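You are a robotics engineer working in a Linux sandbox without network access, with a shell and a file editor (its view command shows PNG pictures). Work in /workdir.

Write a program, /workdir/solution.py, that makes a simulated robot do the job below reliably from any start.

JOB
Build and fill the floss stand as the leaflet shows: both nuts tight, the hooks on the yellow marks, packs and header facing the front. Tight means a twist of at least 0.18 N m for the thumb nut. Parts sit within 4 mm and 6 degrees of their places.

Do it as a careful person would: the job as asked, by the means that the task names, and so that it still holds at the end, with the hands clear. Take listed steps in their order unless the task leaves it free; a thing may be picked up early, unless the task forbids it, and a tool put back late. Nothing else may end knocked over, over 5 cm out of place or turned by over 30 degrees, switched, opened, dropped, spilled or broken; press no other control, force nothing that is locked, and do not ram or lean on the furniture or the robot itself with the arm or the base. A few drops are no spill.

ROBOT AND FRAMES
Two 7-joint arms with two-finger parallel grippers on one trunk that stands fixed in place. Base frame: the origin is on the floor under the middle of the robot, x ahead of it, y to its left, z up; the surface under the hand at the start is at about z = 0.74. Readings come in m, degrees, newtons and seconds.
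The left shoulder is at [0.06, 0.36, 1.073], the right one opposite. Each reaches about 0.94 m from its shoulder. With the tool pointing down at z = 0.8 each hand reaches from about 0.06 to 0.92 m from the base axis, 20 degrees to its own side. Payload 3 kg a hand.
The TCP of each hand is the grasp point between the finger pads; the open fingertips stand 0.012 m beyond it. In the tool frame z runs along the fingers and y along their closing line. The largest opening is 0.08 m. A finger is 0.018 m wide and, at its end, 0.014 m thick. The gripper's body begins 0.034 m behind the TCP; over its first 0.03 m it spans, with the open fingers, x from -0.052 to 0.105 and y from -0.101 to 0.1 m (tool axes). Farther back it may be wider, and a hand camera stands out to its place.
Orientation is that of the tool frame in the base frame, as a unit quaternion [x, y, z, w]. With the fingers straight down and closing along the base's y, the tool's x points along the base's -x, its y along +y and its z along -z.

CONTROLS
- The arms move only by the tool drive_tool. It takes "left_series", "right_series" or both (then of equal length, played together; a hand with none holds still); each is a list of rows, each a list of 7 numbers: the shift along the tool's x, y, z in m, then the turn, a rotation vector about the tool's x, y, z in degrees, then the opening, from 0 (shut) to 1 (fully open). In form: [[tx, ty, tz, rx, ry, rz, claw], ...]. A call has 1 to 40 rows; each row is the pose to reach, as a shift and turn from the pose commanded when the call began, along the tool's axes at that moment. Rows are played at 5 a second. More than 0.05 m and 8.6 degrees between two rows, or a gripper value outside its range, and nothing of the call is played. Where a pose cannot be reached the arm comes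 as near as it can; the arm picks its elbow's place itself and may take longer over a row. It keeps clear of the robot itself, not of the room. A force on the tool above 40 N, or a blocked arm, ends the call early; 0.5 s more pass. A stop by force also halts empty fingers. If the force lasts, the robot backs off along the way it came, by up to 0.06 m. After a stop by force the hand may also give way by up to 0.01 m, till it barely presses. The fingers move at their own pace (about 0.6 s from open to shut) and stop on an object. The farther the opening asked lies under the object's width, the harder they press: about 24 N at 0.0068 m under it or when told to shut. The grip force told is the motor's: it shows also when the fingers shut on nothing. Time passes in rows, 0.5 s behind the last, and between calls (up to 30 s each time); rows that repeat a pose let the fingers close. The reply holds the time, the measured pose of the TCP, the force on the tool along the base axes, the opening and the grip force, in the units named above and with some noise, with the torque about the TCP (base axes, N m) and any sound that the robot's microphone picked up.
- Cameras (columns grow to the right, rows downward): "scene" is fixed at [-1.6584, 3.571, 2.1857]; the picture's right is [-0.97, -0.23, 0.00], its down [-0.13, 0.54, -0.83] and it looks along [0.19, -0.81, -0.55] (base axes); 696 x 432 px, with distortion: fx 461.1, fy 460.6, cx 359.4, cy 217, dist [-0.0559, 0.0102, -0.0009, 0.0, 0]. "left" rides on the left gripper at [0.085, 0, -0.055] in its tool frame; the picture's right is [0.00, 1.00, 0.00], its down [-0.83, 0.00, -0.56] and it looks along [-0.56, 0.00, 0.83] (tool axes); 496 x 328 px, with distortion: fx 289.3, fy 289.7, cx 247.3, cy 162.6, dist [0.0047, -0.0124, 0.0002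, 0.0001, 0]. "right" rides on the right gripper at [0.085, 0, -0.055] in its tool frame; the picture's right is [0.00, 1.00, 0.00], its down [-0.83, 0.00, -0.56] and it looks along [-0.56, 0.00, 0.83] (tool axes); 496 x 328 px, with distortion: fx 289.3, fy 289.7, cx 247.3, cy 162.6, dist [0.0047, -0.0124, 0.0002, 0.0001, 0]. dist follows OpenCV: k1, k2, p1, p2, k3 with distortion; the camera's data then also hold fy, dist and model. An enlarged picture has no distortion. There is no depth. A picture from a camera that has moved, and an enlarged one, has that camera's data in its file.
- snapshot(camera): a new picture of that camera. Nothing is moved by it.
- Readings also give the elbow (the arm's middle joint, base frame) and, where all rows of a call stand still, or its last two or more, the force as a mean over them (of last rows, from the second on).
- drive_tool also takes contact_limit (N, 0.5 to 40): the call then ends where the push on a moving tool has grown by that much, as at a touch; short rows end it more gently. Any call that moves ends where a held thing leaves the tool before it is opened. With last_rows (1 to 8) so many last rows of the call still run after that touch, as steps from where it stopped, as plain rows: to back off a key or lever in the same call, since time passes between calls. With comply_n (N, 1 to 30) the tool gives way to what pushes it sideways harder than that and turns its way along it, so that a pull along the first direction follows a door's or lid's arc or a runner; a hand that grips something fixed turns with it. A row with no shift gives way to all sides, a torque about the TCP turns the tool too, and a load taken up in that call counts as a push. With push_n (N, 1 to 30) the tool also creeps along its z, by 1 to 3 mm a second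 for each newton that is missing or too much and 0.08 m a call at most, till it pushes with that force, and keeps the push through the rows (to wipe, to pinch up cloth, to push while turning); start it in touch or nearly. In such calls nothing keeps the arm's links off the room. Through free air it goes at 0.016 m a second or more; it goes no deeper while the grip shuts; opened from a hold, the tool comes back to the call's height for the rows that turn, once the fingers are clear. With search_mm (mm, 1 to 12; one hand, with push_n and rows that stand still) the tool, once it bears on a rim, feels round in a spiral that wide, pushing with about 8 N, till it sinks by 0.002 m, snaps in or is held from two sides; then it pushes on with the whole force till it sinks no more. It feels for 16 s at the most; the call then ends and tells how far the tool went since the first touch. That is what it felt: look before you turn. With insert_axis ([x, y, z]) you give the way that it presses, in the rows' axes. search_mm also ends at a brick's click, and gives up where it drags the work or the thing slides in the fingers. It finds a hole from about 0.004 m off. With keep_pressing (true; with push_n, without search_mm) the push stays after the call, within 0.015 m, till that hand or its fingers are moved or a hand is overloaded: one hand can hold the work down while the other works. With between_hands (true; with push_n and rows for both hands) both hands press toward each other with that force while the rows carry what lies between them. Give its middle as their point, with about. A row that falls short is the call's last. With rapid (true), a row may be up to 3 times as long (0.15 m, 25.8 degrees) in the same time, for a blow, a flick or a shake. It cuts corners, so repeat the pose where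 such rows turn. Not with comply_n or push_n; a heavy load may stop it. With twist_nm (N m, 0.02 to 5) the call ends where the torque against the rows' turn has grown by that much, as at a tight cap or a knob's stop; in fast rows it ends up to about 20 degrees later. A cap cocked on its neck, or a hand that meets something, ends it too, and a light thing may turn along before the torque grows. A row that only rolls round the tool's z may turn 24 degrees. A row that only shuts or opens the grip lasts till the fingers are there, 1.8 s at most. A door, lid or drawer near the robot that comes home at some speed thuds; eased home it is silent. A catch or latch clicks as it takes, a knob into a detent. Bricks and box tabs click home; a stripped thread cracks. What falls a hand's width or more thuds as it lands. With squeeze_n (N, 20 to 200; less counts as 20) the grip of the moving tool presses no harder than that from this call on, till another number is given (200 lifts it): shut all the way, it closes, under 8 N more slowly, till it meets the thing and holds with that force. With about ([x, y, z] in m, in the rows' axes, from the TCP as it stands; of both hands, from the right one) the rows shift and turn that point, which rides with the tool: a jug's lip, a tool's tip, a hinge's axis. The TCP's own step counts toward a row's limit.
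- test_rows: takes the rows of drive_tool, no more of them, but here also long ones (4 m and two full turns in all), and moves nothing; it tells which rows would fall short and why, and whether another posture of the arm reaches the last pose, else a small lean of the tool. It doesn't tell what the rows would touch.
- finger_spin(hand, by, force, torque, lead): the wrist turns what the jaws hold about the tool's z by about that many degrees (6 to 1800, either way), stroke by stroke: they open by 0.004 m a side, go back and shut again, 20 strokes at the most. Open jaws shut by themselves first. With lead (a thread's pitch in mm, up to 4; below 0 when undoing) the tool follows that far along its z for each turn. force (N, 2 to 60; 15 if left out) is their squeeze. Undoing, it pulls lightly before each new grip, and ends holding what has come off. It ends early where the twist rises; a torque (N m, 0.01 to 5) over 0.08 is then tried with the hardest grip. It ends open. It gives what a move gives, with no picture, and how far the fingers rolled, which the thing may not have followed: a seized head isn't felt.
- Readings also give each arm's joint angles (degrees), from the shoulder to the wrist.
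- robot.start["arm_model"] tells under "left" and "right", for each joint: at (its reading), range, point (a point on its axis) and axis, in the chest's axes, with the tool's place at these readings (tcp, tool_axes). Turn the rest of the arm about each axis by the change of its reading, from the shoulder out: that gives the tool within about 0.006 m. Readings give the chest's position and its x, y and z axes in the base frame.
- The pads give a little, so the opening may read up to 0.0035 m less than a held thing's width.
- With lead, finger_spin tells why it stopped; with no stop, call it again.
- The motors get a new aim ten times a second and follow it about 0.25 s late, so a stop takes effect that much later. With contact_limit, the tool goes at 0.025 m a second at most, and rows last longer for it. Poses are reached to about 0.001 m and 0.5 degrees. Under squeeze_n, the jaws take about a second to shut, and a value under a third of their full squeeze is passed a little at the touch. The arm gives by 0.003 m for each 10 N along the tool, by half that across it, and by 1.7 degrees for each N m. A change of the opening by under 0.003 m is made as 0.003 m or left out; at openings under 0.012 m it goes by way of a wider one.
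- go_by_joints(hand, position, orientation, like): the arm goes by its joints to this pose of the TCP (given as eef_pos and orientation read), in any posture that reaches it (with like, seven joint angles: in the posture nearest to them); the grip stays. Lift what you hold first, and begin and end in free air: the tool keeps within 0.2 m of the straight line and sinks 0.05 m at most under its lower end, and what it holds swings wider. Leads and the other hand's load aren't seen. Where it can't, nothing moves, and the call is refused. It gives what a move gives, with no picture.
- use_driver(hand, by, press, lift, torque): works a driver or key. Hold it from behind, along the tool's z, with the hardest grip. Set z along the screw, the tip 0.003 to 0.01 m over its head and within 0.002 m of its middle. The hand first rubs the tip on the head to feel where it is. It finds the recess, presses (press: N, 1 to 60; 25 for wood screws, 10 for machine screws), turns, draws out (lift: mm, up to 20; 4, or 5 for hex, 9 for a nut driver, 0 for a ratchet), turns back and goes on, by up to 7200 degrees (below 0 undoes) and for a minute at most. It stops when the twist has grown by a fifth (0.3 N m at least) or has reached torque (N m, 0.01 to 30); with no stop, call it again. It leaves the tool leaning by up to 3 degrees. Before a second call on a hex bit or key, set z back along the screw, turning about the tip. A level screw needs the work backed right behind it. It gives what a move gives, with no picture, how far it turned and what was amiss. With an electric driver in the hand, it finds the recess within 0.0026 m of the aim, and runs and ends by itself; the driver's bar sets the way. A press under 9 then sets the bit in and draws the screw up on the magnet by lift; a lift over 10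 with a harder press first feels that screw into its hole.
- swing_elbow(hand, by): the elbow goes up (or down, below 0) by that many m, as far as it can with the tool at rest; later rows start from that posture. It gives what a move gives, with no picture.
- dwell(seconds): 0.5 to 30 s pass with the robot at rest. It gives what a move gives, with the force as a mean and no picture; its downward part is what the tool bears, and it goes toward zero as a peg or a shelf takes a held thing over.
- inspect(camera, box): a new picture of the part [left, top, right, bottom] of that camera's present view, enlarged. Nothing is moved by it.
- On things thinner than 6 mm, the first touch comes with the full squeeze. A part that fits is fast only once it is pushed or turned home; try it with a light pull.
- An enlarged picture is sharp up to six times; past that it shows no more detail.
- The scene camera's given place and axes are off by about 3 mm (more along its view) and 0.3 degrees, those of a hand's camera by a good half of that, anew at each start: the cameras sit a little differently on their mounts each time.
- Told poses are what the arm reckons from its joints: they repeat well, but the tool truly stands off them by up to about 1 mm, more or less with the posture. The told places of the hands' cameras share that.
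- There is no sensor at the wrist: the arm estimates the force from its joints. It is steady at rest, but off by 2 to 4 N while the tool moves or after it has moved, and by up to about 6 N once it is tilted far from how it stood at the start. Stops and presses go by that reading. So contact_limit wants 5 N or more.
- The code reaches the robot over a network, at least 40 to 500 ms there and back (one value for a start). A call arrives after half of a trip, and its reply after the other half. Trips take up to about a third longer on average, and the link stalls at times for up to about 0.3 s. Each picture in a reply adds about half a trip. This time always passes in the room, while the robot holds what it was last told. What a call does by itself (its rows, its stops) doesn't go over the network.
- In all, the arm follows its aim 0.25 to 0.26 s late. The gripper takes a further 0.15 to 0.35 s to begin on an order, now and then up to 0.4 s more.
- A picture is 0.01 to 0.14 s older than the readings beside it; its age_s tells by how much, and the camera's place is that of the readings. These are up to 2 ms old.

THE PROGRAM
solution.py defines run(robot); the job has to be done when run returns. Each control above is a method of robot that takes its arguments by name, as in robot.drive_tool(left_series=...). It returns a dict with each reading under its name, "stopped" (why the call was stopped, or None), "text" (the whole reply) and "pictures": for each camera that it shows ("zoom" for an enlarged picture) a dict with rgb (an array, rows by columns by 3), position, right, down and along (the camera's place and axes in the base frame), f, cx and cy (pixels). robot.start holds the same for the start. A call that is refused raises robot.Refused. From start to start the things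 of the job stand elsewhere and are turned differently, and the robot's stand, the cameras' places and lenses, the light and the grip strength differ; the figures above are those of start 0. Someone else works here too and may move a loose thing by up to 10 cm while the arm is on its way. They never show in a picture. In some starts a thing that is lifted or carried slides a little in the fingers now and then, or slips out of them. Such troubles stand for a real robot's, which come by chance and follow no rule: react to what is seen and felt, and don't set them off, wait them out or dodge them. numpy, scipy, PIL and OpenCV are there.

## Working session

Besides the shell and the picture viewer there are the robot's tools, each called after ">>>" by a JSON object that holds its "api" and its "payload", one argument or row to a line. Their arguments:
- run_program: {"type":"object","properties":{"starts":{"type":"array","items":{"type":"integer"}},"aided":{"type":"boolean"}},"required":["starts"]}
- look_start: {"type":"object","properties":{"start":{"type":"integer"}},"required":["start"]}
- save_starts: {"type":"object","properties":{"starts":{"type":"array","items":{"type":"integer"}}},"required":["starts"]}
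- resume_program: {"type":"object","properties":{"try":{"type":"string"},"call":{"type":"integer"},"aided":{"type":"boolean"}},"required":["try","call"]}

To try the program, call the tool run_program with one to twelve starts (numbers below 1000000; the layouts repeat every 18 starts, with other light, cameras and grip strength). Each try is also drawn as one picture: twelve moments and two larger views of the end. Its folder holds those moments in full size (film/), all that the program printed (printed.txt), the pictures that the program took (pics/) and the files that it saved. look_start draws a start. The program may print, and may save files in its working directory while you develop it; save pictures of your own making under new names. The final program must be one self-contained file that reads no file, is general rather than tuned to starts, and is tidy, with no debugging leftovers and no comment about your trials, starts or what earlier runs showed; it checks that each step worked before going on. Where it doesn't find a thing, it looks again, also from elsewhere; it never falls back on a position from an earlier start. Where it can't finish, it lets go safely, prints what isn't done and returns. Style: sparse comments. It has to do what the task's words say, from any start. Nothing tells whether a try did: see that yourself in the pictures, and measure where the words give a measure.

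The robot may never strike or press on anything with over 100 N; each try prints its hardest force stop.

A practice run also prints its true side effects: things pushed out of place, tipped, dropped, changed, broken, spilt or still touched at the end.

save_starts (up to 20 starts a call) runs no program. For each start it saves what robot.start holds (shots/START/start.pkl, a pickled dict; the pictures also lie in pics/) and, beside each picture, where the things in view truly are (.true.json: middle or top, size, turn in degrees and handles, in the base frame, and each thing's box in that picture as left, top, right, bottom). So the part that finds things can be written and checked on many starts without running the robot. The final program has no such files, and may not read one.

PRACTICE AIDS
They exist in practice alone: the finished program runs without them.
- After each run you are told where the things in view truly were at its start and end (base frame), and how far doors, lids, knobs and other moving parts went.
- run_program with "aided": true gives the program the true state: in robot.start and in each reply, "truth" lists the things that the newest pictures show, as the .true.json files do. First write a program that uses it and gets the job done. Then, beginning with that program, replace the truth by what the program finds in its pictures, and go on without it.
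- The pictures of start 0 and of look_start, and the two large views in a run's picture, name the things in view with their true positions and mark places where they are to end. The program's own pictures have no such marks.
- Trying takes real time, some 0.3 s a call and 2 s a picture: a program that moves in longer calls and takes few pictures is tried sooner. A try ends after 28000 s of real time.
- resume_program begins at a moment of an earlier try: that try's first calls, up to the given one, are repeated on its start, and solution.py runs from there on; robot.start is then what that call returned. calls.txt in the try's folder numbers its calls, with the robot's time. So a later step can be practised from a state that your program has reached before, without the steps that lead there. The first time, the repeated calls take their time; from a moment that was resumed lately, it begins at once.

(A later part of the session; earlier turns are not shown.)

```bash
cd /workdir && cat arm.py
```

```text
UP = np.array([0.0, 0.0, 1.0])
MOUNT = shift(85, 0, -55) @ turn("y", -np.degrees(np.arctan2(85, 125))) @ turn("z", 90)
FULL_OPENING = 80
UPPER_ARM, LOWER_ARM, REACH = 0.3266, 0.3928, 0.7175


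class Trouble(Exception):
    pass


class Thing:
    """Something in the room. It moves with its parent: a holder, the stand or a hand."""

    def __init__(self, name, shape, T, parent=None):
        self.name, self.shape, self.parent = name, shape, parent
        self.T = T

    @property
    def T(self):
        return self.parent.T @ self.local if self.parent else self.local

    @T.setter
    def T(self, T):
        self.local = inv(self.parent.T) @ T if self.parent else T

    def attach(self, parent, T):
        self.parent = parent
        self.T = T

    def root(self):
        return self.parent.root() if isinstance(self.parent, Thing) else self

    def at(self, x=0.0, y=0.0, z=0.0):
        return (self.T @ shift(x, y, z))[:3, 3]

    def middle(self):
        return apply(self.T, self.shape.ball[0])

    def dots(self, point, radius):
        dots = apply(self.T, self.shape.dots)
        distances = np.linalg.norm(dots - point, axis=1)
        return dots[distances < max(radius, distances.min() + 15 * MM)]


class Part(Thing):
    def __init__(self, kind, T, holder=None):
        super().__init__(kind.name, kind.shape, T, holder)
        self.kind, self.holder, self.slot, self.tight = kind, holder, self.local, False


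def camera_pose(picture):
    axes = np.array([picture[k] for k in ("right", "down", "along")]).T
    return pose(picture["position"], Rotation.from_matrix(axes).as_matrix())


class Hand:
    def __init__(self, robot, side, things):
        self.robot, self.side, self.things = robot, side, things
        self.sign = 1 if side == "left" else -1
        self.shoulder = np.array([0.06, 0.36 * self.sign, 1.073])
        self.other, self.thickness, self.random = None, 0, np.random.default_rng(0)
        self.read(robot.start)
        self.opening = self.width
        self.mount = MOUNT
        self.offset = pose((self.T @ MOUNT)[:3, 3] - robot.start["pictures"][side]["position"])

    @property
    def held(self):
        return next((thing for thing in self.things if thing.parent is self), None)

    def read(self, reply):
        self.T = pose(reply[self.side + "_eef_pos"], Rotation.from_quat(reply[self.side + "_orientation"]).as_matrix())
        self.aimed = self.T
        self.width = reply[self.side + "_width"] / MM
        self.joints = np.array(reply[self.side + "_joint angles"])
        return reply["stopped"] or ""

    def bearing(self, point):
        return np.degrees(np.arctan2(point[1] - self.shoulder[1], point[0] - self.shoulder[0]))

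    def posture(self, T):
        """With the elbow up: the joint angles, the wrist's distance from the shoulder and the forearm's pose."""
        z = T[:3, 2]
        hub = T[:3, 3] - 0.207 * z - self.shoulder
        out = unit(hub - hub @ z * z)
        for _ in range(5):
            wrist = hub - 0.088 * out
            length = np.linalg.norm(wrist)
            slope = np.arccos(wrist[2] / length)
            upper, lower = (np.arccos(max(-1, min(1, (a * a + length ** 2 - b * b) / (2 * a * length))))
                            for a, b in ((UPPER_ARM, LOWER_ARM), (LOWER_ARM, UPPER_ARM)))
            ahead = unit(wrist * [1, 1, 0])
            link, axis = (ahead * np.sin(a) + UP * np.cos(a) for a in (slope + lower, slope + lower + 0.211))
            across = axis - axis @ z * z
            out = unit(out + unit(across) * np.copysign(min(1, 4 * np.linalg.norm(across)), across @ out))
        hinge = cross(out, z)
        joints = np.r_[np.degrees([-self.sign * np.arctan2(ahead[1], ahead[0]), slope - upper - 0.255, 0, upper + lower + 0.466]),
                       angle(cross(UP, ahead), hinge, -self.sign * axis), angle(axis, z, hinge),
                       wrapped(angle(out, -T[:3, 0], -self.sign * z), -45)]
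        up = unit(cross(-link, hinge))
        up *= np.copysign(1, up[2])
        return joints, length, pose(self.shoulder + wrist, np.c_[-link, cross(link, up), up])

    def strain(self, T):
        """Below 1 where the pose is in reach, and the lower the easier for the arm."""
        joints, length, _ = self.posture(T)
        shares = np.abs(joints[3:] - [0, 0, 72, -45]) / [165, 150, 97, 150]
        return max(*shares, (30 - joints[1]) / 50, 1 + 8 * (length - REACH + 0.003)) - 0.002 * (1 - shares[3])

    def body(self, T=None, width=None):
        T = self.T if T is None else T
        return [(hand_shape(round(width or self.width)), T), (FOREARM, self.posture(T)[2])]

    def room(self, poses, shape=None, skipped=()):
        """For each pose, how far the arm and its load are from everything else."""
        shape = shape or hand_shape(round(self.width))
        if self.held and self.held not in skipped:
            shape = Shape().add(shape).add(self.held.shape, self.held.local)
        around = [(t.shape, t.T) for t in self.things if t not in (self.held, *skipped)] + [(TABLE, np.eye(4))]
        if self.other not in skipped:
            around += self.other.body()
        return np.minimum(clearance(shape, poses, around), clearance(FOREARM, [self.posture(T)[2] for T in poses], around))

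    def leeway(self, poses, shape=None, skipped=()):
        """Like room, but -1 where a pose is out of reach or meets the table."""
        poses, shape = np.reshape(poses, (-1, 4, 4)), shape or hand_shape(round(self.width))
        good = (poses[:, 2, :3] @ shape.dots.T).min(1) + poses[:, 2, 3] > TABLE_Z + 1.2 * MM
        good[good] = [self.strain(T) < 1 for T in poses[good]]
        gaps = np.full(len(poses), -1.0)
        if good.any():
            gaps[good] = self.room(poses[good], shape, skipped)
        return gaps

    def effort(self, part, grasps, ways):
        """For each grasp, a cost of holding the part along its way and coming or going at the way's end."""
        tools = ways @ np.array([grasp.T for grasp in grasps])[:, None]
        thickness = np.array([round(grasp.thickness) for grasp in grasps])
        stages = [(tools[:, -1] @ shift(z=-back), PLAY) for back in (0, 25, 50)] + [(T, 0) for T in tools.swapaxes(0, 1)[:-1]]
        gaps, costs = np.ones(len(tools)), np.full(len(tools), np.inf)
        for (poses, play), width in product(stages, set(thickness)):
            some = (gaps > -2 * MM) & (thickness == width)
            gaps[some] = np.minimum(gaps[some], self.leeway(poses[some], hand_shape(width, play), (part, self.other)))
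        for k in np.flatnonzero(gaps > -2 * MM):
            costs[k] = 6 * np.exp(-gaps[k] / (4 * MM)) + 3 * max(map(self.strain, tools[k])) ** 4
        return costs

    def glide(self, goals, step, unwind=False):
        """Poses on straight lines through the goals; with unwind, turning the way that the last joint can."""
        stations = []
        for T in (self.aimed, *goals):
            R = Rotation.from_matrix((T @ inv(aim()))[:3, :3])
            yaw = np.degrees(2 * np.arctan2(*R.as_quat()[2:]))
            joints = self.posture(T)[0]
            yaw = wrapped(yaw, self.sign * (joints[6] - joints[0]) if unwind or not stations else stations[-1][5])
            tilt = (Rotation.from_euler("z", -yaw, degrees=True) * R).as_rotvec(degrees=True)
            stations.append(np.r_[T[:3, 3], tilt[:2], yaw])
        poses = []
        for a, b in zip(stations, stations[1:]):
            count = int(np.ceil(max(np.linalg.norm((b - a)[:3]) / step, np.linalg.norm((b - a)[3:]) / 7) - 1e-6))
            poses += [pose(v[:3]) @ turn("z", v[5]) @ twist(np.radians([0, 0, 0, *v[3:5], 0])) @ aim()
                      for v in np.linspace(a, b, count + 1)[1:]]
        return poses or [self.aimed]

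    def play(self, poses, **options):
        """Drives through the poses and tells whether a touch ended the move."""
        for first in range(0, len(poses), 24):
            some = poses[first:first + 24]
            moves = [untwist(inv(self.aimed) @ T) for T in some]
            rows = [np.r_[d[:3], np.degrees(d[3:]), min(self.opening / FULL_OPENING, 1)].tolist() for d in moves]
            stopped = self.read(self.robot.drive_tool(**{self.side + "_series": rows}, **options))
            part = self.held
            if part and ("left the tool" in stopped or self.width < self.thickness - 3):
                self.lose()
                raise Trouble(f"the {part.name} slipped out of the fingers")
            if "as much as was asked" in stopped:
                return True
            if stopped and "left the tool" not in stopped or (apart(self.T, some[-1]) > (12, 3)).any():
                raise Trouble(f"the {self.side} hand was held up ({stopped or 'it fell short'})")
            # The joints stick a little, so only part of the miss is taken as an error of the aim.
            self.aimed = some[-1] @ twist(0.4 * untwist(inv(some[-1]) @ self.T))
        return False

    def lose(self):
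        part = self.held
        part.attach(None, part.T)
        self.things.remove(part)

    def go(self, *goals, step=0.02, **options):
        return self.play(self.glide(goals, step), **options)

    def feel(self, *goals, force=8, step=0.004):
        return self.go(*goals, step=step, contact_limit=force)

    def settle(self, goal):
        for _ in range(3):
            if (apart(self.T, goal) > (0.45, 0.35)).any():
                self.go(goal, step=0.004)

    def open(self, width):
        if abs(width - self.opening) > 1:
            self.opening = width
            self.play([self.aimed])

    def release(self, T=None):
        """Opens and backs off; a part that this hand held is left at T."""
        if self.held:
            self.held.attach(None, T)
        self.aimed = self.T
        self.open(self.thickness + PLAY)
        self.go(self.aimed @ shift(z=-50), step=0.012)

    def route(self, goal):
        """Stations on a way to the goal that stays in reach and keeps clear of everything."""
        ends = np.array([self.T, goal])
        end_gaps = self.room(ends)
        most_strain = max(1.025, self.strain(self.T) + 0.01)
        ways = []
        for back, rise, pull in product((0, 0.07), (0, 0.03, 0.06, 0.1, 0.15, 0.2, 0.26, 0.33), (0, 0.06, 0.15)):
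            level = ends[:, 2, 3].min() + rise
            a, b = ends @ pose((0, 0, -back))
            vias = [pose(np.r_[pull * unit(self.shoulder - T[:3, 3])[:2], max(level - T[2, 3], 0)]) @ T for T in (a, b)]
            ways += [[a, *middle, b, goal] for middle in (vias, vias[:1], vias[1:])]
        best, best_gap = None, 0.004
        for way in sorted(ways, key=lambda way: sum(apart(A, B).sum() for A, B in zip([self.T, *way], way))):
            poses = np.array(self.glide(way, 0.015, unwind=True))
            # Near its ends the way cannot be roomier than they are.
            near = (end_gaps - 0.002 + 0.2 * np.linalg.norm(poses[:, None, :3, 3] - ends[:, :3, 3], axis=2)).min(1)
            gap = 1.0
            for k in range(min(4, len(poses))):
                if gap > best_gap:
                    gaps = self.room(poses[k::4])
                    gap = gaps[gaps < near[k::4]].min(initial=gap) if max(map(self.strain, poses[k::4])) < most_strain else 0
            if gap > best_gap:
                best, best_gap = way, gap
            if best_gap > 0.022:
                break
        if best is None:
            raise Trouble(f"the {self.side} hand has no free way")
        return best

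    def travel(self, goal):
        if (apart(self.T, goal) > (2, 1)).any():
            self.play(self.glide(self.route(goal), 0.025 if self.held else 0.04, unwind=True))

    def straighten(self, most):
        """Brings the elbow back up where it has wandered off to the side; tells how far a joint was off."""
        like = self.posture(self.T)[0]
        drift = np.abs(self.joints - like).max()
        if not self.held and 15 < drift < most:
            with suppress(self.robot.Refused):
                self.read(self.robot.go_by_joints(hand=self.side, position=self.T[:3, 3].tolist(), like=like.tolist(),
                                                  orientation=Rotation.from_matrix(self.T[:3, :3]).as_quat().tolist()))
        return drift

    def visit(self, goal):
        """Travels to the goal with the elbow up; a large change of posture is made away from the work."""
        self.travel(goal)
        if self.straighten(70) >= 70 and abs(self.joints[2]) > 60:
            self.park()
            self.travel(goal)

    def withdraw(self):
        """Frees the empty fingers after a mishap."""
        self.aimed = self.T
        if self.opening < self.thickness or self.room([self.T])[0] < 15 * MM:
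            self.open(max(self.opening, self.thickness + PLAY))
            for T in (self.T @ shift(z=-50), raised(self.T, 50)):
                if self.leeway([T])[0] > 0:
                    return self.feel(T, force=15, step=0.005)

    def park(self):
        self.travel(pose((0.68, 0.46 * self.sign, 1.1)) @ aim())
        self.straighten(360)

    def vantage(self, point, yaw, pitch, distance):
        """The tool's pose that has the point in the middle of its camera's picture."""
        return pose(point) @ aim(yaw, pitch) @ pose(R=MOUNT[:3, :3]) @ pose((0, 0, -distance)) @ inv(MOUNT)

    def views(self, point, field, yaw, pitch, distance, sides=(0,)):
        """Pictures of the point from about that direction, the camera so many mm to the side for each."""
        self.other.park()
        poses = np.array([[self.vantage(point, yaw + a, pitch + b, distance + c) @ shift(y=side) for side in sides]
                          for c, b, a in product((0, 0.05, 0.1, 0.2), (0, -10, 10, 25), (0, -12, 12, -25, 25))])
        gaps = self.leeway(poses).reshape(len(poses), -1).min(1)
        if gaps.max() < 5 * MM:
            raise Trouble(f"the {self.side} hand finds no place to look from")
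        views = []
        for T in sorted(poses[np.argmax(np.minimum(gaps, 20 * MM))], key=lambda T: apart(self.T, T)[0]):
            self.visit(T)
            views.append(self.photo(point, field))
        return views

    def vantages(self, point, subjects, whim):
        """Two poses that show the most of the subjects (things, each with points on it) from different sides."""
        poses = np.array([self.vantage(point, self.bearing(point) + yaw, pitch, distance)
                          for distance, pitch, yaw in product((0.35, 0.4, 0.47), (20, 30, 40), range(-90, 91, 15))])
        poses = poses[self.leeway(poses) > 20 * MM]
        if not len(poses):
            raise Trouble(f"the {self.side} hand finds no place to look from")
        eyes = (poses @ MOUNT)[:, :3, 3]
        worth = np.linalg.norm(eyes - point, axis=1) ** -0.5 * (1 - 0.3 * np.array([*map(self.strain, poses)]) ** 4)
        worth *= self.random.uniform(1 - whim, 1, len(worth))
        for subject, dots in subjects:
            dots = dots[thinned(len(dots), 40)]
            P, origins = np.tile(dots, (len(eyes), 1)), np.repeat(eyes, len(dots), axis=0)
            covers = [(t.shape, t.T) for t in self.things if t is not subject] + self.other.body()
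            hidden = np.any([shape.hides(T, P, origins) for shape, T in covers], axis=0)
            worth *= 1.02 - hidden.reshape(len(eyes), -1).mean(1)
        rays = unit(eyes - point)
        spread = np.linalg.norm(np.cross(rays[:, None], rays), axis=2).clip(0.05, 0.8)
        pair = np.unravel_index(np.argmax(np.outer(worth, worth) * spread), spread.shape)
        return sorted(poses[list(pair)], key=lambda T: apart(self.T, T).sum())

    def zoom(self, box):
        picture = self.robot.inspect(camera=self.side, box=[int(round(b)) for b in box])["pictures"]["zoom"]
        tool = self.offset @ camera_pose(picture) @ inv(MOUNT)
        return View(picture, tool @ self.mount, [self.body()[0], self.other.body()[0]])

    def photo(self, point=None, field=None):
        """A picture of a field so many mm wide around the point, or of the whole view."""
        size = np.array([496, 324])
        if field is None:
            return self.zoom([0, 0, *size])
        q = apply(inv(self.T @ self.mount), point)
        half = size / 2 * np.clip(field * MM / q[2] * 289 / size[0], 1 / 6, 1)
        middle = np.clip(q[:2] / q[2] * 289 + size / 2, half, size - half)
        return self.zoom([*(middle - half), *(middle + half)])

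    def calibrate(self):
        """Finds how the camera sits on its mount from the open fingers in its picture."""
        views = [self.zoom(box) for box in ((70, 225, 190, 328), (310, 225, 430, 328))]
        for view in views:
            view.T, view.blockers = MOUNT, []
        T, quality = fit(pad_shape(self.width), np.eye(4), views, (1.3, 1.3, 3, 0.15, 0.15, 0.15), frame=MOUNT)
        if quality > 0.5:
            self.mount = inv(T) @ MOUNT
```

```bash
cd /workdir && cat parts.py && cat dev.py && cat trial.py
```

```text
# The parts, in mm. In place on the stand, x runs to the back, y to the left and z up.

def base_shape():
    s = Shape().box((-105, 25), both(150), (0, 7.8)).rect((-99, -73.5), both(100.2), 7.8)
    for y in both(125):
        s.box(both(12), both(12, y), (7.8, 48)).rect(both(7.8), both(7.8, y), 48)
    s.paint("green", (-96, -76), np.linspace(-95, 95, 7), 8)
    return s.paint("pale", (-65, -30), np.linspace(-130, 130, 5), 8).paint("pale", -86, (-110, 110), 8)


def post_shape(foot=0):
    s = Shape().box(both(7.5), both(7.5), (foot, 140))
    return s.rod((0, 0, 140), (0, 0, 169.5), 2.93).solid(both(2), both(2), (140, 171))


def bar_shape():
    s = Shape().box(both(8), both(140), (0, 20))
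    for y in both(125):
        s.rect(both(3.6), both(3.6, y), 20)
    for y in (-75, 0, 75):
        s.rect(both(8), y - 12, (0, 20)).rect(both(8), y + 12, (0, 20)).paint("yellow", (-4, 4), (y - 7, y + 7), 20)
    for y in both(37.5):
        s.box((-4.8, -2.9), both(6, y), (20, 38), False).box((2.9, 4.8), both(6, y), (20, 38), False)
    return s.paint("green", (-4, 4), (-135, -112, -95, -55, -20, 20, 55, 95, 112, 135), 20)


def nut_shape():
    s = Shape().drum(13.8, (5, 16)).drum(7.5, (0, 5))
    s.loop([[3.4 * np.cos(a), 3.4 * np.sin(a), 16] for a in np.arange(8) * np.pi / 4])
    return s.paint("dark", (-7, 0, 7), (-7, 0, 7), 16).paint("dark", both(7), both(7), 4.9).paint("pale", (-28, 0, 28), (-24, 24), 10).paint("pale", (-28, 28), 0, 10)


def hook_shape():
    s = Shape().box((-10.5, -7.5), both(12), (2, 25), False).box((-10.5, 10.5), both(12), (0, 2), False)
    for sign in (-1, 1):
        s.solid(sorted((8.5 * sign, 10.5 * sign)), both(12), (-20, 0.5)).rect(10.5 * sign, both(12), (-20, 2))
        for y in both(12):
            s.line((8.5 * sign, y, 0), (8.5 * sign, y, -16))
    s.rod((-14, 0, WIRE_Z), WIRE_BEND, 2).rod(WIRE_BEND, WIRE_TIP, 2)
    return s.line(WIRE_TIP - [0.5, 1.5, 0], WIRE_TIP - [0.5, -1.5, 0])


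def pack_shape(colour):
    s = Shape().solid(both(0.4), both(28), (0, 112)).solid((-14.5, 0), both(22), (19, 70))
    for x in both(0.4):
        s.rect(x, both(28), (0, 112)).rect(x, both(8), (96, 104))
    return s.paint(colour, -0.5, (-22, -14, 14, 22), (96, 102, 108)).paint(colour, -14.6, (-12, 12), (32, 58)).paint(
        "pale", 0.5, both(22), (10, 60, 106))


def header_shape():
    s = Shape().box(both(1.25), both(90), (0, 80))
    return s.paint("green", -1.3, np.linspace(-85, 85, 7), (36, 75))


def holder_shape(x, y, height):
    s = Shape().box(x, both(y), (0, height))
    s.paint("dark", x[0], np.linspace(5 - y, y - 5, 7), height / 2).paint("dark", x[0] + 5, (5 - y, y - 5), height)
    return s.paint("pale", x[0] - 10, np.linspace(-y, y, 5), 0).paint("pale", x[0] + 15, both(y + 14), 0)


def pad_shape(width):
    """The edges of the finger pads that the hand's own camera sees well."""
    s = Shape()
    for sign in (-1, 1):
        y = sign * (width / 2 + np.array([0, 1, 7, 8, 8.37, 9.33]))
        s.line((8.97, y[5], -3.8), (8.97, y[5], 9)).line((-7.5, y[4], -5.48), (8, y[4], -5.48))
        s.line((-8.53, y[1], -5.48), (-8.53, y[2], -5.48)).line((8.97, y[1], -5.48), (8.97, y[2], -5.48))
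        s.line((5.89, y[1], 12), (5.89, y[3], 12)).line((-8.53, y[0], -4.3), (-8.53, y[0], 0.5))
    return s


@lru_cache
def hand_shape(width, play=0):
    """The hand, its fingers filling all that they sweep as they open by play."""
    s = Shape().box(both(21), both(101), (-60, -34)).box(both(29), both(101), (-105, -60)).box((-52, -20), both(18), (-90, -50))
    s.box((68, 108), both(16), (-90, -48)).box((20, 80), both(8), (-105, -68)).box(both(55), both(55), (-270, -105))
    for sign in (-1, 1):
        y = sign * (width / 2 + np.array([0, 5, 14 + play / 2, 26 + play / 2]))
        s.box(both(9), sorted(y[[0, 2]]), (-8, 12)).box(both(12), sorted(y[[1, 3]]), (-34, -8))
    return s


Grasp = namedtuple("Grasp", "T thickness flaw lean", defaults=(0, np.eye(4)))


class Kind:
    """A sort of part: the best grasps, all places to pinch it, the turns that leave it the same and how it may lie."""

    def __init__(self, name, shape, usual, pinches, rests, symmetry=1, lift=30):
        self.name, self.shape, self.pinches, self.rests, self.lift = name, shape, pinches, rests, lift
        self.twins = [turn("z", 360 * k / symmetry) for k in range(symmetry)]
        self.usual = [grasp._replace(T=twin @ grasp.T) for grasp in usual for twin in self.twins]

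    @cached_property
    def lies(self):
        """Turns that it may have after a fall: its rests, also propped up at one end."""
        radius = self.shape.ball[1] / MM
        yaws = np.linspace(0, 360, int(np.clip(radius * 0.75, 12, 72)), endpoint=False)
        tilts = [np.eye(4), *(turn(axis, angle) for axis in "xy" for angle in both(15))]
        return [turn("z", yaw) @ tilt @ rest for rest in self.rests for yaw in yaws for tilt in tilts]

    @cached_property
    def grasps(self):
        grasps = list(self.usual)
        for point, axis, thickness, flaw in self.pinches:
            frame = shift(*point) @ dict(x=turn("z", 90), y=np.eye(4), z=turn("x", 90))[axis]
            for back in (0, 4, 8, 12):
                poses = np.array([frame @ turn("YZ", [a, b]) @ shift(z=-back) for a in range(0, 360, 10) for b in (0, 180)])
                shut, wide = (clearance(hand_shape(thickness + more), poses, [(self.shape, np.eye(4))]) for more in (1, PLAY))
                grasps += [Grasp(twin @ T, thickness, 1 + flaw + back / 6)
                           for T in poses[(shut > 0.1 * MM) & (wide > 2.5 * MM)] for twin in self.twins]
        return grasps


TABLE_Z = 0.74
PLAY = 16  # how much wider than a part the fingers open
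WIRE_Z, DROOP = -12.0, 2.2
WIRE_BEND, WIRE_TIP = np.array([-74.5, 0, WIRE_Z]), np.array([-86.7, 0, -7.5])
BASE, POST, BAR, NUT, HOOK, HEADER = base_shape(), post_shape(), bar_shape(), nut_shape(), hook_shape(), header_shape()
POST_BLOCK = holder_shape(both(30), 60, 36).paint("dark", (-20, 20), (-52, 0, 52), 36)
HOOK_HOLDER = holder_shape((-42, 18), 95, 12).box(both(7.5), both(90), (12, 40)).paint("dark", 0, (-84, -31, 31, 84), 38)
PACK_HOLDER = holder_shape(both(30), 117.5, 20)
HEADER_HOLDER = holder_shape(both(25), 102.5, 20)
POST_SLOTS = [shift(0, y, 6) for y in (-33, 33)]
HOOK_SLOTS = [shift(0, y, 40.6) @ turn("y", -4) for y in (-62, 0, 62)]
PACK_SLOTS = [shift(-4.3, y, 4) @ turn("y", -1) for y in (-80, 0, 80)]
HEADER_SLOT = shift(0, 0, 4)
TABLE = Shape().solid((450, 1300), both(900), (0, 734)).line((1300, 0, 0), (1300, 0, 1))
FOREARM = Shape().box((-35, 260), both(110), (-58, 70)).box((-58, -35), both(100), both(35)).box((260, 440), both(70), (-60, 110))

POST_KIND = Kind("post", POST,
                 [Grasp(shift(z=127) @ aim(0, pitch), 15, flaw) for pitch, flaw in ((40, 0), (30, .3), (48, .5))],
                 [((0, 0, z), "y", 15, flaw) for z, flaw in ((125, 0), (100, 0), (60, 0), (25, 1))],
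                 [turn("y", 90), np.eye(4)], symmetry=4, lift=45)
BAR_KIND = Kind("bar", BAR,
                [Grasp(shift(z=18) @ aim(90, pitch), 16, flaw) for pitch, flaw in ((8, 0), (0, .3), (18, .5))],
                [((0, y, 10), axis, thickness, y / 60) for y in (0, 70) for axis, thickness in (("x", 16), ("z", 20))],
                [np.eye(4), turn("y", 90)], symmetry=2, lift=45)
NUT_KIND = Kind("nut", NUT,
                [Grasp(shift(z=17.5) @ aim(), 27)]
                + [Grasp(shift(z=17.5) @ turn("ZY", [swing, -tilt]) @ aim(yaw) @ shift(z=-tilt / 7), 27, tilt / 20)
                   for tilt in (12, 20, *range(26, 44, 2)) for swing in (0, 10, 20) for yaw in (0, 180)],
                [((0, 0, 10.5), "y", 27.3, 0)], [np.eye(4), turn("y", 90), turn("y", 180)], symmetry=12)
HOOK_KIND = Kind("hook", HOOK,
                 [Grasp(shift(-9, 0, 19) @ aim(yaw, pitch), 3, abs(pitch - 18) / 20) for pitch in (18, 22, 14, 6) for yaw in (-90, 90)],
                 [((-9, 0, 16), "x", 3, 0), ((0, 0, -6), "y", 24, 1),
                  *(((x, 0, WIRE_Z), axis, 4, 1) for x in (-32, -58) for axis in "yz")],
                 [turn("YX", [0, 90]), turn("YX", [0, -90]), turn("y", -5), turn("y", 90), turn("y", 203)], lift=35)
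PACK_COLOURS = ("green", "blue", "pink")  # from left to right, as on the leaflet
PACK_KINDS = [Kind(f"{colour} pack", pack_shape(colour),
                   [Grasp(shift(0, -19 * side, 113) @ aim(90 * side, pitch), 1, abs(pitch - 15) / 20) for pitch in (15, 8, 25) for side in (1, -1)],
                   [*(((0, y, z), "x", 1, 0.5) for y in both(21) for z in (104, 84, 8)),
                    ((-8, 0, 44.5), "y", 44, 0), ((-8, 0, 44.5), "z", 51, 0.5), ((0, 0, 45), "y", 56, 3)],
                   [turn("y", 90), turn("y", -90)]) for colour in PACK_COLOURS]
HEADER_KIND = Kind("header", HEADER,
                   [Grasp(shift(0, y, 76) @ aim(yaw, pitch), 2.5, lean / 4 + abs(y) / 100 + abs(pitch - 15) / 30, turn("y", -lean))
                    for lean in (0, 3, 5, 7, 9, 11, 13, 16) for y in (0, -25, -50, 25) for pitch in (15, 8, 25) for yaw in (90, -90)],
                   [((0, y, z), "x", 2.5, 0) for y, z in ((0, 72), (0, 8), *product((-82, 82), (8, 40, 72)))],
                   [turn("y", 90), turn("y", -90)])


# ---------------- development only ----------------
import pickle, time, sys, traceback
np.set_printoptions(precision=2, suppress=True, linewidth=220)
LOG = open("log.txt", "w")
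def log(*a):
    print(*a, file=LOG, flush=True)
def six(T):
    d = untwist(T); return np.r_[d[:3] / MM, np.degrees(d[3:])]
def swivel(side, r):
    S = np.array([.06, .36 if side == "left" else -.36, 1.073]); T = pose(r[side + "_eef_pos"], Rotation.from_quat(r[side + "_orientation"]).as_matrix())
    d = T[:3, 3] - .207 * T[:3, 2] - S; d = unit(d - .088 * unit(d - d @ T[:3, 2] * T[:3, 2])); e = np.array(r[side + "_elbow"]) - S
    up = unit(np.array([0, 0, 1.]) - d[2] * d); return np.degrees(np.arctan2(e @ np.cross(up, d), e @ up))
FAULTS, DROPPED, JOB, RNG = {}, set(), [], np.random.default_rng(0)
class Spy:
    def __init__(s, robot):
        s.r = robot; s.start = robot.start; s.Refused = robot.Refused; s.n = 0; s.truth = {}
        global RNG
        RNG = np.random.default_rng(int(abs(robot.start["left_eef_pos"][0]) * 1e5))
        if "left" not in (s.start.get("pictures") or {}):
            s.start = dict(robot.dwell(seconds=0.5))
            s.start["pictures"] = {h: robot.snapshot(camera=h)["pictures"][h] for h in ("left", "right")}
    def __getattr__(s, name):
        f = getattr(s.r, name)
        def call(**kw):
            r = None
            if name == "drive_tool" and JOB and len(kw) == 1:
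                (key, rows), = kw.items(); hand = getattr(JOB[0], key[:-7]); part = hand.held
                if part and len(rows) > 5 and rows[0][6] == 0 and FAULTS.get(part.name.split()[-1], 0) > 0 and id(part) not in DROPPED:
                    FAULTS[part.name.split()[-1]] -= 1; DROPPED.add(id(part))
                    rows = rows[:RNG.integers(1, len(rows))]; wide = min((hand.thickness + 22) / 80, 1)
                    r = dict(f(**{key: rows + [rows[-1][:6] + [wide]] * 4 + [rows[-1]] * 5})); r["stopped"] = "the held thing left the tool (injected)"
            try: r = r or f(**kw); s.n += 1
            except s.Refused as e: log("REFUSED", name, str(e)[:200]); raise
            for t in r.get("truth", []) or []:
                s.truth[(t["name"], tuple(np.round(t["centre"], 1)))] = t
            if name in ("inspect", "snapshot"):
                return r
            side = kw.get("hand") or ("left" if "left_series" in kw else "right")
            opts = {k: v for k, v in kw.items() if not k.endswith("_series")}
            rows = kw.get(side + "_series", [])
            if name == "test_rows":
                log(s.n, name, r["text"]); return r
            o = " ".join(f"{k[:4]}={v}" for k, v in opts.items() if k not in ("hand", "position", "like", "orientation"))
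            stop = (r["stopped"] or "").replace("the force on the tool changed by as much as was asked; the commanded pose now lies on the row's line, as far along as the tool got", "touch").replace("stopped in ", "")
            log(f"#{s.n} {name[:2]} {side[0]}{len(rows)} {o} {' '.join(f'{v*1000:.1f}' for v in r[side+'_eef_pos'])} F={' '.join(f'{v:.0f}' for v in r[side+'_ft_force'])} w={r[side+'_width']*1000:.1f} j={' '.join(f'{v:.0f}' for v in r[side+'_joint angles'])} sw={swivel(side, r):.0f}", "STOP " + stop if stop else "")
            extra = [l for l in r["text"].split("\n") if l and not l.startswith(("time_s", "left_", "right_", "chest", "truth", "hardest", "stop")) and "joints allow" not in l]
            if extra: log("   NOTE", " | ".join(extra)[:300])
            return r
        return call
def draw(view, items):
    im = cv2.resize(view.rgb[:, :, ::-1], None, fx=2, fy=2, interpolation=cv2.INTER_CUBIC).copy()
    for shape, T, others, col in items:
        P, _, _ = view.outline(shape, T, others, gap=3.0)
        for u in view.project(P):
            cv2.circle(im, tuple(np.rint((u + 0.5) * 2 - 0.5).astype(int)), 1, col, -1)
    return im[::-1, ::-1]
_fit = fit
FITS = [0]; QUIET = []; RANKS = [0]
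def fit(shape, T, views, sigma, frame=None, others=(), wide=True):
    R, q = _fit(shape, T, views, sigma, frame, others, wide)
    if QUIET: return R, q
    FITS[0] += 1
    name = next((k for k, v in globals().items() if v is shape), None) or next((k.name.replace(" ", "_") for k in PACK_KINDS if k.shape is shape), "?")
    f = T if frame is None else frame
    c = lambda v: " ".join(f"{x:.1f}" for x in v)
    log(f"   fit{FITS[0]} {name} q={q:.2f} d={c(((R @ inv(T) @ f)[:3,3]-f[:3,3])*1000)} r={c(six(R @ inv(T))[3:])} at={c(R[:3,3]*1000)}")
    for k, v in enumerate(views):
        cv2.imwrite(f"fit{FITS[0]:03d}_{k}.jpg", draw(v, [(shape, R, others, (0, 0, 255))]))
    pickle.dump((name, shape.__dict__, T, [(dict(rgb=v.rgb, f=v.f, cx=v.centre[0], cy=v.centre[1]), v.T, [(s.__dict__, B) for s, B in v.blockers]) for v in views], sigma, frame, [(s.__dict__, B) for s, B in others], R), open(f"fit{FITS[0]:03d}.pkl", "wb"))
    return R, q
def wrap(cls, name):
    def deco(g):
        f = getattr(cls, name); setattr(cls, name, lambda *a, **k: g(f, *a, **k))
    return deco
@wrap(Job, "__init__")
def _(f, self, robot): JOB[:] = [self]; f(self, robot)
@wrap(Sight, "rank")
def _(f, self, part, poses, views):
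    QUIET.append(1); t = time.process_time(); r = f(self, part, poses, views); QUIET.pop(); RANKS[0] += 1
    log(f"   rank{RANKS[0]} {part.name} {time.process_time() - t:.0f}s", *(f"[{s:.2f} at {' '.join(f'{v*1000:.0f}' for v in apply(T, part.shape.ball[0]))} up {' '.join(f'{v:.1f}' for v in T[2, :3])}]" for s, T in r[:3]))
    for k, v in enumerate(views): cv2.imwrite(f"rank{RANKS[0]:02d}_{k}.jpg", draw(v, [(part.shape, r[0][1], self.around(), (0, 0, 255))]))
    pickle.dump((part.name, poses, [(dict(rgb=v.rgb, f=v.f, cx=v.centre[0], cy=v.centre[1]), v.T, [(s.__dict__, B) for s, B in v.blockers]) for v in views], [(s.__dict__, B) for s, B in self.around()], r), open(f"rank{RANKS[0]:02d}.pkl", "wb"))
    return r
@wrap(Job, "plan")
def _(f, self, part, seat):
    t = time.process_time(); h, relay = r = f(self, part, seat)
    log(f"PLAN {part.name} {h.hand.side} cost {h.cost:.1f} at {h.grasp.T[:3, 3] * 1000} z {h.grasp.T[:3, 2]} t={h.grasp.thickness} relay {relay and (relay.grasp.T[:3, 3] * 1000, relay.grasp.T[:3, 2])} {time.process_time() - t:.0f}s")
    return r
@wrap(Job, "install")
def _(f, self, part, seat, *a):
    log(f"INSTALL {part.name} from call {self.robot.n}"); return f(self, part, seat, *a)
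@wrap(Sight, "confirm")
def _(f, self, part, seat, *a):
    r = f(self, part, seat, *a); log(f"CONFIRM {part.name} {r}"); return r
_print = print
def print(*a, **k):
    if "file" not in k: _print("SAY", *a, file=LOG, flush=True)
    _print(*a, **k)
_run = run
def run(robot):
    t0 = time.process_time()
    try:
        (globals().get("trial") or _run)(Spy(robot))
    except Exception:
        e = sys.exc_info(); m = f"CRASH {e[1]!r} " + " > ".join(f"{f.name}:{f.line[:60]}" for f in traceback.extract_tb(e[2])[1:][-5:]); log(m); print(m[:110])
    log("cpu", time.process_time() - t0)
def trial(robot):
    job = Job(robot); job.survey(); steps = job.steps()
    for k in (0, 1, 2, 11): job.install(*steps[k])
    job.finish()
```

```bash
cd /workdir && cat vis.py
```

```text
from collections import namedtuple
from contextlib import suppress
from functools import cached_property, lru_cache
from itertools import permutations, product

import cv2
import numpy as np
from numpy.linalg import inv
from scipy.spatial.transform import Rotation

MM = 0.001
BINS = 12
COLOURS = ("dark", "pale", "green", "yellow", "pink", "blue")


def unit(v):
    v = np.asarray(v, float)
    return v / np.maximum(np.linalg.norm(v, axis=-1, keepdims=True), 1e-12)


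def pose(p=(0, 0, 0), R=None):
    T = np.eye(4)
    T[:3, 3] = p
    if R is not None:
        T[:3, :3] = R
    return T


def turn(axis, degrees):
    return pose(R=Rotation.from_euler(axis, degrees, degrees=True).as_matrix())


def shift(x=0.0, y=0.0, z=0.0):
    return pose(np.array([x, y, z]) * MM)


def twist(d):
    return pose(d[:3], Rotation.from_rotvec(d[3:]).as_matrix())


def untwist(T):
    return np.r_[T[:3, 3], Rotation.from_matrix(T[:3, :3]).as_rotvec()]


def apply(T, P):
    return np.asarray(P) @ T[:3, :3].T + T[:3, 3]


def aim(yaw=0.0, pitch=0.0):
    """The tool's turn: fingers down, tipped toward the heading yaw by pitch."""
    return turn("ZY", [yaw, 180 - pitch])


def heading(T):
    return np.degrees(np.arctan2(T[1, 0], T[0, 0]))


def raised(T, mm):
    return shift(z=mm) @ T


def both(half, middle=0.0):
    return (middle - half, middle + half)


def apart(A, B):
    """The distance (mm) and the angle (degrees) between two poses."""
    d = untwist(inv(A) @ B)
    return np.array([np.linalg.norm(d[:3]) / MM, np.degrees(np.linalg.norm(d[3:]))])


def cross(a, b):
    return np.array([a[1] * b[2] - a[2] * b[1], a[2] * b[0] - a[0] * b[2], a[0] * b[1] - a[1] * b[0]])


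def angle(a, b, axis):
    return np.degrees(np.arctan2(cross(a, b) @ axis, a @ b))


def wrapped(degrees, middle=0.0):
    return (degrees - middle + 180) % 360 + middle - 180


class Shape:
    """Edges, solids and coloured spots of a rigid part, given in mm."""

    def __init__(self):
        self.edges, self.solids, self.spots = [], [], []

    def line(self, a, b, radius=0.0):
        self.edges.append(np.r_[a, b, radius] * MM)
        return self

    def loop(self, points):
        for a, b in zip(points, np.roll(points, 1, axis=0)):
            self.line(a, b)
        return self

    def rect(self, x, y, z):
        spans = [np.broadcast_to(s, 2) for s in (x, y, z)]
        first = next(i for i in range(3) if spans[i][0] != spans[i][1])
        return self.loop([[spans[i][a if i == first else b] for i in range(3)]
                          for a, b in ((0, 0), (1, 0), (1, 1), (0, 1))])

    def rod(self, a, b, radius):
        return self.line(a, b, radius).line(a, b, -radius)

    def solid(self, x, y, z):
        limits = np.r_[x[1], y[1], z[1], -x[0], -y[0], -z[0]] * MM
        self.solids.append(np.c_[np.vstack([np.eye(3), -np.eye(3)]), limits])
        return self

    def box(self, x, y, z, foot=True):
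        self.solid(x, y, z).rect(x, y, z[1])
        if foot:
            self.rect(x, y, z[0])
        for a in x:
            for b in y:
                self.line((a, b, z[0]), (a, b, z[1]))
        return self

    def drum(self, radius, z, sides=24):
        ring = np.array([[np.cos(a), np.sin(a), 0] for a in np.arange(sides) * 2 * np.pi / sides])
        walls = np.c_[unit(ring + np.roll(ring, 1, axis=0)), np.full(sides, radius * np.cos(np.pi / sides) * MM)]
        self.solids.append(np.vstack([walls, [0, 0, 1, z[1] * MM], [0, 0, -1, -z[0] * MM]]))
        for height in z:
            self.loop(ring * radius + [0, 0, height])
        return self.rod((0, 0, z[0]), (0, 0, z[1]), radius)

    def paint(self, colour, xs, ys, zs):
        self.spots += [(colour, np.array([x, y, z]) * MM)
                       for x in np.ravel(xs) for y in np.ravel(ys) for z in np.ravel(zs)]
        return self

    def add(self, other, T=np.eye(4)):
        self.edges += [np.r_[apply(T, e[:3]), apply(T, e[3:6]), e[6]] for e in other.edges]
        for s in other.solids:
            normals = s[:, :3] @ T[:3, :3].T
            self.solids.append(np.c_[normals, s[:, 3] + normals @ T[:3, 3]])
        self.spots += [(colour, apply(T, p)) for colour, p in other.spots]
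        return self

    @cached_property
    def dots(self):
        return np.vstack([np.linspace(e[:3], e[3:6], int(np.linalg.norm(e[:3] - e[3:6]) / 0.012) + 2) for e in self.edges])

    @cached_property
    def ball(self):
        middle = (self.dots.min(0) + self.dots.max(0)) / 2
        return middle, np.linalg.norm(self.dots - middle, axis=1).max()

    def laid(self, R, point):
        """The pose, turned like R, with the middle above the point and the lowest edge at its height."""
        R = pose(R=R[:3, :3])
        return pose(point - np.r_[apply(R, self.ball[0])[:2], apply(R, self.dots)[:, 2].min()]) @ R

    def distance(self, Ts, P):
        """For each of the poses, about how far the nearest of the points lies from the solids."""
        P = P @ Ts[:, :3, :3].transpose(0, 2, 1) + Ts[:, None, :3, 3]
        P = P.astype(np.float32).transpose(0, 2, 1)
        return np.min([(s[:, :3] @ P - s[:, 3:]).max(1).min(1) for s in map(np.float32, self.solids)], axis=0)

    def hides(self, T, P, eye):
        P, eye = apply(inv(T), P), apply(inv(T), eye)
        hidden = np.zeros(len(P), bool)
        for s in self.solids:
            outside = (eye @ s[:, :3].T >= s[:, 3]).any(-1)
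            room = s[:, 3] - 0.12 * MM - P @ s[:, :3].T
            rate = (eye - P) @ s[:, :3].T
            t = room / np.where(np.abs(rate) < 1e-12, 1e-12, rate)
            enter = np.where(rate < -1e-12, t, 0).max(1).clip(0)
            hidden |= outside & (enter < np.where(rate >= -1e-12, t, 1).min(1).clip(None, 1))
        return hidden


def clearance(shape, Ts, obstacles, most=0.05):
    """For each of its poses, about how far the shape is from the obstacles, up to most."""
    Ts = np.asarray(Ts)
    gaps = np.full(len(Ts), most)
    middle, radius = shape.ball
    for other, T in obstacles:
        between = inv(T) @ Ts
        near = other.distance(between, middle[None]) < radius + most
        if near.any():
            found = np.minimum(other.distance(between[near], shape.dots), shape.distance(inv(between[near]), other.dots))
            gaps[near] = np.minimum(gaps[near], found)
    return gaps


class View:
    """A picture with its camera's pose (axes: right, down, along)."""

    def __init__(self, picture, T, blockers=()):
        self.T = T
        self.f, self.centre = picture["f"], np.array([picture["cx"], picture["cy"]])
        self.rgb = picture["rgb"]
        self.size = np.array(self.rgb.shape[1::-1])
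        self.image = cv2.GaussianBlur(self.rgb.astype(np.float32), (0, 0), 0.8)
        self.blockers = list(blockers)
        self.maps = {}

    def project(self, P):
        q = (P - self.T[:3, 3]) @ self.T[:3, :3]
        return q[..., :2] / np.maximum(q[..., 2:], 1e-3) * self.f + self.centre

    def sees(self, P, things, margin=3):
        uv = self.project(P)
        seen = ((uv > margin) & (uv < self.size - 1 - margin)).all(-1)
        for shape, T in [*things, *self.blockers]:
            seen[seen] = ~shape.hides(T, P[seen], self.T[:3, 3])
        return seen

    def outline(self, shape, T, others=(), gap=5.0, margin=3):
        """Visible points on the edges, their normals in the picture and their edges' numbers."""
        E = np.array(shape.edges)
        A, B = apply(T, E[:, :3]), apply(T, E[:, 3:6])
        length = np.linalg.norm(self.project(A) - self.project(B), axis=1)
        counts = np.clip(np.round(length / gap), length > 1.5, 150).astype(int)
        edge = np.repeat(np.arange(len(E)), counts)
        t = (np.arange(len(edge)) - np.repeat(np.cumsum(counts) - counts, counts) + 0.5) / counts[edge]
        along = unit(B - A)[edge]
        P = A[edge] + t[:, None] * (B - A)[edge]
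        P += E[edge, 6:] * unit(np.cross(along, P - self.T[:3, 3]))
        seen = self.sees(P, [(shape, T), *others], margin)
        P, along, edge = P[seen], along[seen], edge[seen]
        d = unit(self.project(P + along * 1e-4) - self.project(P))
        return P, np.c_[-d[:, 1], d[:, 0]], edge

    def edge_maps(self, slack):
        """For each direction, how surely an edge lies within slack pixels."""
        if 0 not in self.maps:
            image = cv2.GaussianBlur(self.image, (0, 0), 0.8)
            level = image.mean(2, keepdims=True) + 40
            gx, gy = (cv2.Sobel(image, cv2.CV_32F, *d) / 8 / level for d in ((1, 0), (0, 1)))
            xx, xy, yy = (cv2.GaussianBlur(m.mean(2), (0, 0), 0.7) for m in (gx * gx, gx * gy, gy * gy))
            strength = np.sqrt(np.hypot(xx - yy, 2 * xy))
            floor = 3 * np.median(strength) + 0.003
            angle = 0.5 * np.arctan2(2 * xy, xx - yy)
            sure = strength ** 2 / (strength ** 2 + floor ** 2) * (0.6 + 0.4 * strength / (strength + 4 * floor))
            self.maps[0] = np.array([sure * np.cos(angle - k * np.pi / BINS) ** 12 for k in range(BINS)], np.float32)
        slack = int(round(slack))
        if slack not in self.maps:
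            disc = cv2.getStructuringElement(cv2.MORPH_ELLIPSE, (2 * slack + 1,) * 2)
            self.maps[slack] = np.array([cv2.GaussianBlur(cv2.dilate(cv2.blur(m, (3, 3)), disc), (0, 0), 0.5 * slack)
                                         for m in self.maps[0]])
        return self.maps[slack]

    def ignore(self, things):
        """Wipes the edges of the things off the edge maps, and edges in a tangle."""
        known = np.zeros((BINS, *self.rgb.shape[:2]), np.uint8)
        for shape, T in things:
            P, normal, _ = self.outline(shape, T, things, gap=2.0)
            u, v = np.rint(self.project(P)).astype(int).T
            for k in (-1, 0, 1):
                known[(direction_bins(normal) + k) % BINS, v, u] = 1
        known = np.array([cv2.dilate(m, np.ones((7, 7), np.uint8)) for m in known])
        tangle = cv2.blur(self.edge_maps(2).min(0), (21, 21))
        self.maps = {0: self.maps[0] * (1 - 0.8 * known) / (1 + 8 * tangle)}

    def colour_maps(self):
        """How well each pixel fits each of COLOURS, after balancing on the grey table."""
        if "colour" not in self.maps:
            pixels = self.image[::4, ::4].reshape(-1, 3)
            grey = np.ptp(pixels, axis=1) < 0.35 * pixels.max(1)
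            r, g, b = np.moveaxis(self.image / np.median(pixels[grey], axis=0) + 0.03, 2, 0)
            top = np.maximum(np.maximum(r, g), b)
            tint = 1 - np.minimum(np.minimum(r, g), b) / top
            margins = dict(dark=np.minimum(0.62 - top, 0.4 - tint), pale=np.minimum(top - 0.66, 0.3 - tint),
                           green=1 - np.maximum(r, b) / g - 0.14, yellow=np.minimum(1 - b / g - 0.3, r / g - 0.9),
                           pink=np.minimum(1 - g / r - 0.2, b / g - 0.9), blue=1 - r / b - 0.3)
            self.maps["colour"] = np.array([np.clip(0.5 + margins[c] / 0.16, 0, 1) for c in COLOURS], np.float32)
        return self.maps["colour"]

    def lookup(self, maps, layers, P):
        uv = np.rint(self.project(P)).astype(int)
        inside = ((uv >= 0) & (uv < self.size)).all(-1)
        uv[~inside] = 0
        return maps[layers, uv[..., 1], uv[..., 0]] * inside

    def tint(self, shape, T, others=()):
        """How well the coloured spots of a shape agree with the picture."""
        layers = np.array([COLOURS.index(colour) for colour, _ in shape.spots], int)
        P = apply(T, np.reshape([p for _, p in shape.spots], (-1, 3)))
        seen = self.sees(P, [(shape, T), *others])
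        hits = self.lookup(self.colour_maps(), layers, P)
        return min((hits[seen & (layers == k)].mean() for k in set(layers[seen])), default=0.6)

    def match(self, P, normal, edge, reach):
        """Offsets (pixels) from the points to the picture's edges along their normals, and their weights."""
        steps = np.arange(-reach - 2, reach + 2.01, 0.5)
        line = self.project(P)[:, None] + steps[:, None] * normal[:, None]
        side = np.c_[normal[:, 1], -normal[:, 0]][:, None]
        profile = sum(cv2.remap(self.image, (line + k * side).astype(np.float32), None, cv2.INTER_LINEAR,
                                borderMode=cv2.BORDER_REPLICATE) for k in (-1.5, 0, 1.5)) / 3
        slope = profile[:, 2:] - profile[:, :-2]
        index = np.arange(len(P))
        near = [np.clip(index + k, 0, len(P) - 1) for k in (-1, 1)]
        slope = (slope + sum(slope[np.where(edge[n] == edge, n, index)] for n in near)) / 3
        g = np.sqrt((slope ** 2).mean(2))
        steps = steps[2:-2]
        left, mid, right = g[:, :-2], g[:, 1:-1], g[:, 2:]
        floor = 0.008 * (profile.mean((1, 2))[:, None] + 40)
        merit = (mid >= left) * (mid > right) * np.sqrt(np.maximum(mid / floor - 0.5, 0)) * np.exp(-(steps / reach) ** 2)
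        k = merit.argmax(1)
        a, b, c = left[index, k], mid[index, k], right[index, k]
        offset = steps[k] + 0.25 * (a - c) / np.minimum(a - 2 * b + c, -1e-6)
        weight = (merit[index, k] > 0) * b ** 2 / (b ** 2 + (1.5 * floor[:, 0]) ** 2)
        return np.clip(offset, -reach - 2, reach + 2), weight


def direction_bins(normal):
    return np.rint(np.arctan2(normal[:, 1], normal[:, 0]) / np.pi * BINS).astype(int) % BINS


def thinned(count, most):
    return np.unique(np.linspace(0, count - 1, min(count, most)).astype(int))


def jacobian(view, P, normal, frame):
    """Pixels that each point moves along its normal for a small twist of the frame."""
    axes = frame[:3, :3].T
    moves = np.concatenate([np.broadcast_to(axes[:, None], (3, *P.shape)),
                            np.cross(axes[:, None], P - frame[:3, 3])])
    return ((view.project(P + 1e-5 * moves) - view.project(P)) * normal).sum(2).T / 1e-5


def explore(shape, T, views, sigma, frame, others):
    """The twist of the frame that best lays the outline on the pictures' edges, by random search."""
    sets = []
    for view in views:
        P, normal, _ = view.outline(shape, T, others)
        if len(P) >= 5:
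            keep = thinned(len(P), 160)
            P, normal = P[keep], normal[keep]
            spread = np.linalg.norm(jacobian(view, P, normal, frame) * sigma, axis=1).mean()
            sets.append((view, apply(inv(frame), P), direction_bins(normal), spread))
    if not sets:
        return np.zeros(6)
    random = np.random.default_rng(0)
    best, scale = np.zeros((1, 6)), 1.3
    while True:
        tries = np.vstack([best, best[random.integers(len(best), size=1500)] + random.normal(size=(1500, 6)) * scale])
        d = tries * sigma
        R = frame[:3, :3] @ Rotation.from_rotvec(d[:, 3:]).as_matrix()
        origin = apply(frame, d[:, :3])
        score = -0.004 * (tries ** 2).sum(1)
        for view, local, bins, spread in sets:
            P = local @ R.transpose(0, 2, 1) + origin[:, None]
            maps = view.edge_maps(np.clip(0.2 * spread * scale, 1, 8))
            score += view.lookup(maps, bins, P).sum(1) / sum(len(s[1]) for s in sets)
        best = tries[np.argsort(-score)[:40]]
        if scale * max(s[3] for s in sets) < 2:
            return best[0] * sigma
        scale *= 0.5


def fit(shape, T, views, sigma, frame=None, others=(), wide=True):
    """Pose near T that the pictures show, and about the share of its edges that all of them show.

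    sigma is the doubt in T: mm along and degrees about the axes of frame (the part's own if None)."""
    frame = T if frame is None else frame
    sigma = np.maximum(sigma, 1e-4) * np.r_[[MM] * 3, [np.pi / 180] * 3]
    d = explore(shape, T, views, sigma, frame, others) if wide else np.zeros(6)
    rest = inv(frame) @ T
    shares = []
    for reach in (4, 3, 2, 2):
        here = frame @ twist(d)
        rows, shares = [], []
        for view in views:
            P, normal, edge = view.outline(shape, here @ rest, others, gap=3.0)
            if len(P) >= 8:
                offset, weight = view.match(P, normal, edge, reach)
                J = jacobian(view, P, normal, pose(here[:3, 3], frame[:3, :3]))
                rows.append(np.c_[J, offset, weight])
                shares.append((np.abs(offset) < 1.3) * np.minimum(1.25 * weight, 1))
        if not rows:
            return T, 0.0
        rows = np.vstack(rows)
        J, offset, weight = rows[:, :6], rows[:, 6], rows[:, 7]
        step = np.zeros(6)
        for _ in range(6):
            w = weight / (1 + ((J @ step - offset) / (0.35 * reach)) ** 2) ** 2 / 1.5 ** 2
            step = np.linalg.solve(J.T @ (J * w[:, None]) + np.diag(sigma ** -2), J.T @ (w * offset) - d / sigma ** 2)
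        d = d + step
    return frame @ twist(d) @ rest, np.sqrt(np.concatenate(shares).mean() * min(map(np.mean, shares)))


def search(shape, view, height, xs, ys, yaws, count=1):
    """Best upright poses of a shape within ranges of x and y, with their scores."""
    grid = np.array(np.meshgrid(np.arange(*xs, 4 * MM), np.arange(*ys, 4 * MM), [0.0])).reshape(3, -1).T
    middle = grid.mean(0)
    layers = np.array([COLOURS.index(colour) for colour, _ in shape.spots])
    spots = np.array([p for _, p in shape.spots])
    colours, edges = view.colour_maps(), view.edge_maps(2)
    found = []
    for yaw in yaws:
        T = pose(middle + [0, 0, height]) @ turn("z", yaw)
        hits = view.lookup(colours, layers, apply(T, spots) + (grid - middle)[:, None])
        tint = np.exp(np.mean([np.log(hits[:, layers == k].mean(1) + 0.02) for k in set(layers)], axis=0))
        for k in np.argsort(-tint)[:count * 40]:
            found.append((tint[k], pose(grid[k] - middle) @ T))
    scored = []
    for tint, T in sorted(found, key=lambda f: -f[0])[:300]:
        P, normal, _ = view.outline(shape, T, gap=4.0)
        if len(P) > 5:
            scored.append((tint * view.lookup(edges, direction_bins(normal), P).mean() ** 0.5, T))
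    best = []
    for score, T in sorted(scored, key=lambda s: -s[0]):
        if len(best) < count and all(np.linalg.norm(T[:3, 3] - B[:3, 3]) > 25 * MM for _, B in best):
            best.append((score, T))
    return best


def hunt(shape, poses, views, offsets, count):
    """Of the poses, each shifted by each of the offsets, those whose outline fits the pictures' edges best."""
    found = []
    for T in poses:
        score = np.ones(len(offsets))
        for view in views:
            P, normal, _ = view.outline(shape, T)
            keep = thinned(len(P), 50)
            hopeful = score >= np.quantile(score, 0.8)
            hits = view.lookup(view.edge_maps(3), direction_bins(normal[keep]), P[keep] + offsets[hopeful, None])
            score[hopeful] *= hits.sum(1) / (len(keep) + 2)
            score[~hopeful] = 0
        for _ in range(3):
            k = score.argmax()
            best = pose(offsets[k]) @ T
            found.append((score[k] * (0.3 + views[0].tint(shape, best)), best))
            score[np.linalg.norm(offsets - offsets[k], axis=1) < 30 * MM] = 0
    best = []
    for _, T in sorted(found, key=lambda f: -f[0]):
        if len(best) < count and all((apart(T, B) > (20, 14)).any() for B in best):
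            best.append(T)
    return best


def likeness(shape, T, views, others):
    """From 0 to 1, how well the shape at T explains new edges and colours in the pictures."""
    scores = []
    for view in views:
        P, normal, _ = view.outline(shape, T, others, gap=3.0)
        fresh = view.lookup(view.edge_maps(1), direction_bins(normal), P).sum() / (len(view.outline(shape, T, gap=3.0)[0]) + len(P) + 4) * 2
        scores.append(fresh * (0.4 + 0.6 * view.tint(shape, T, others)))
    return np.mean(scores)
```

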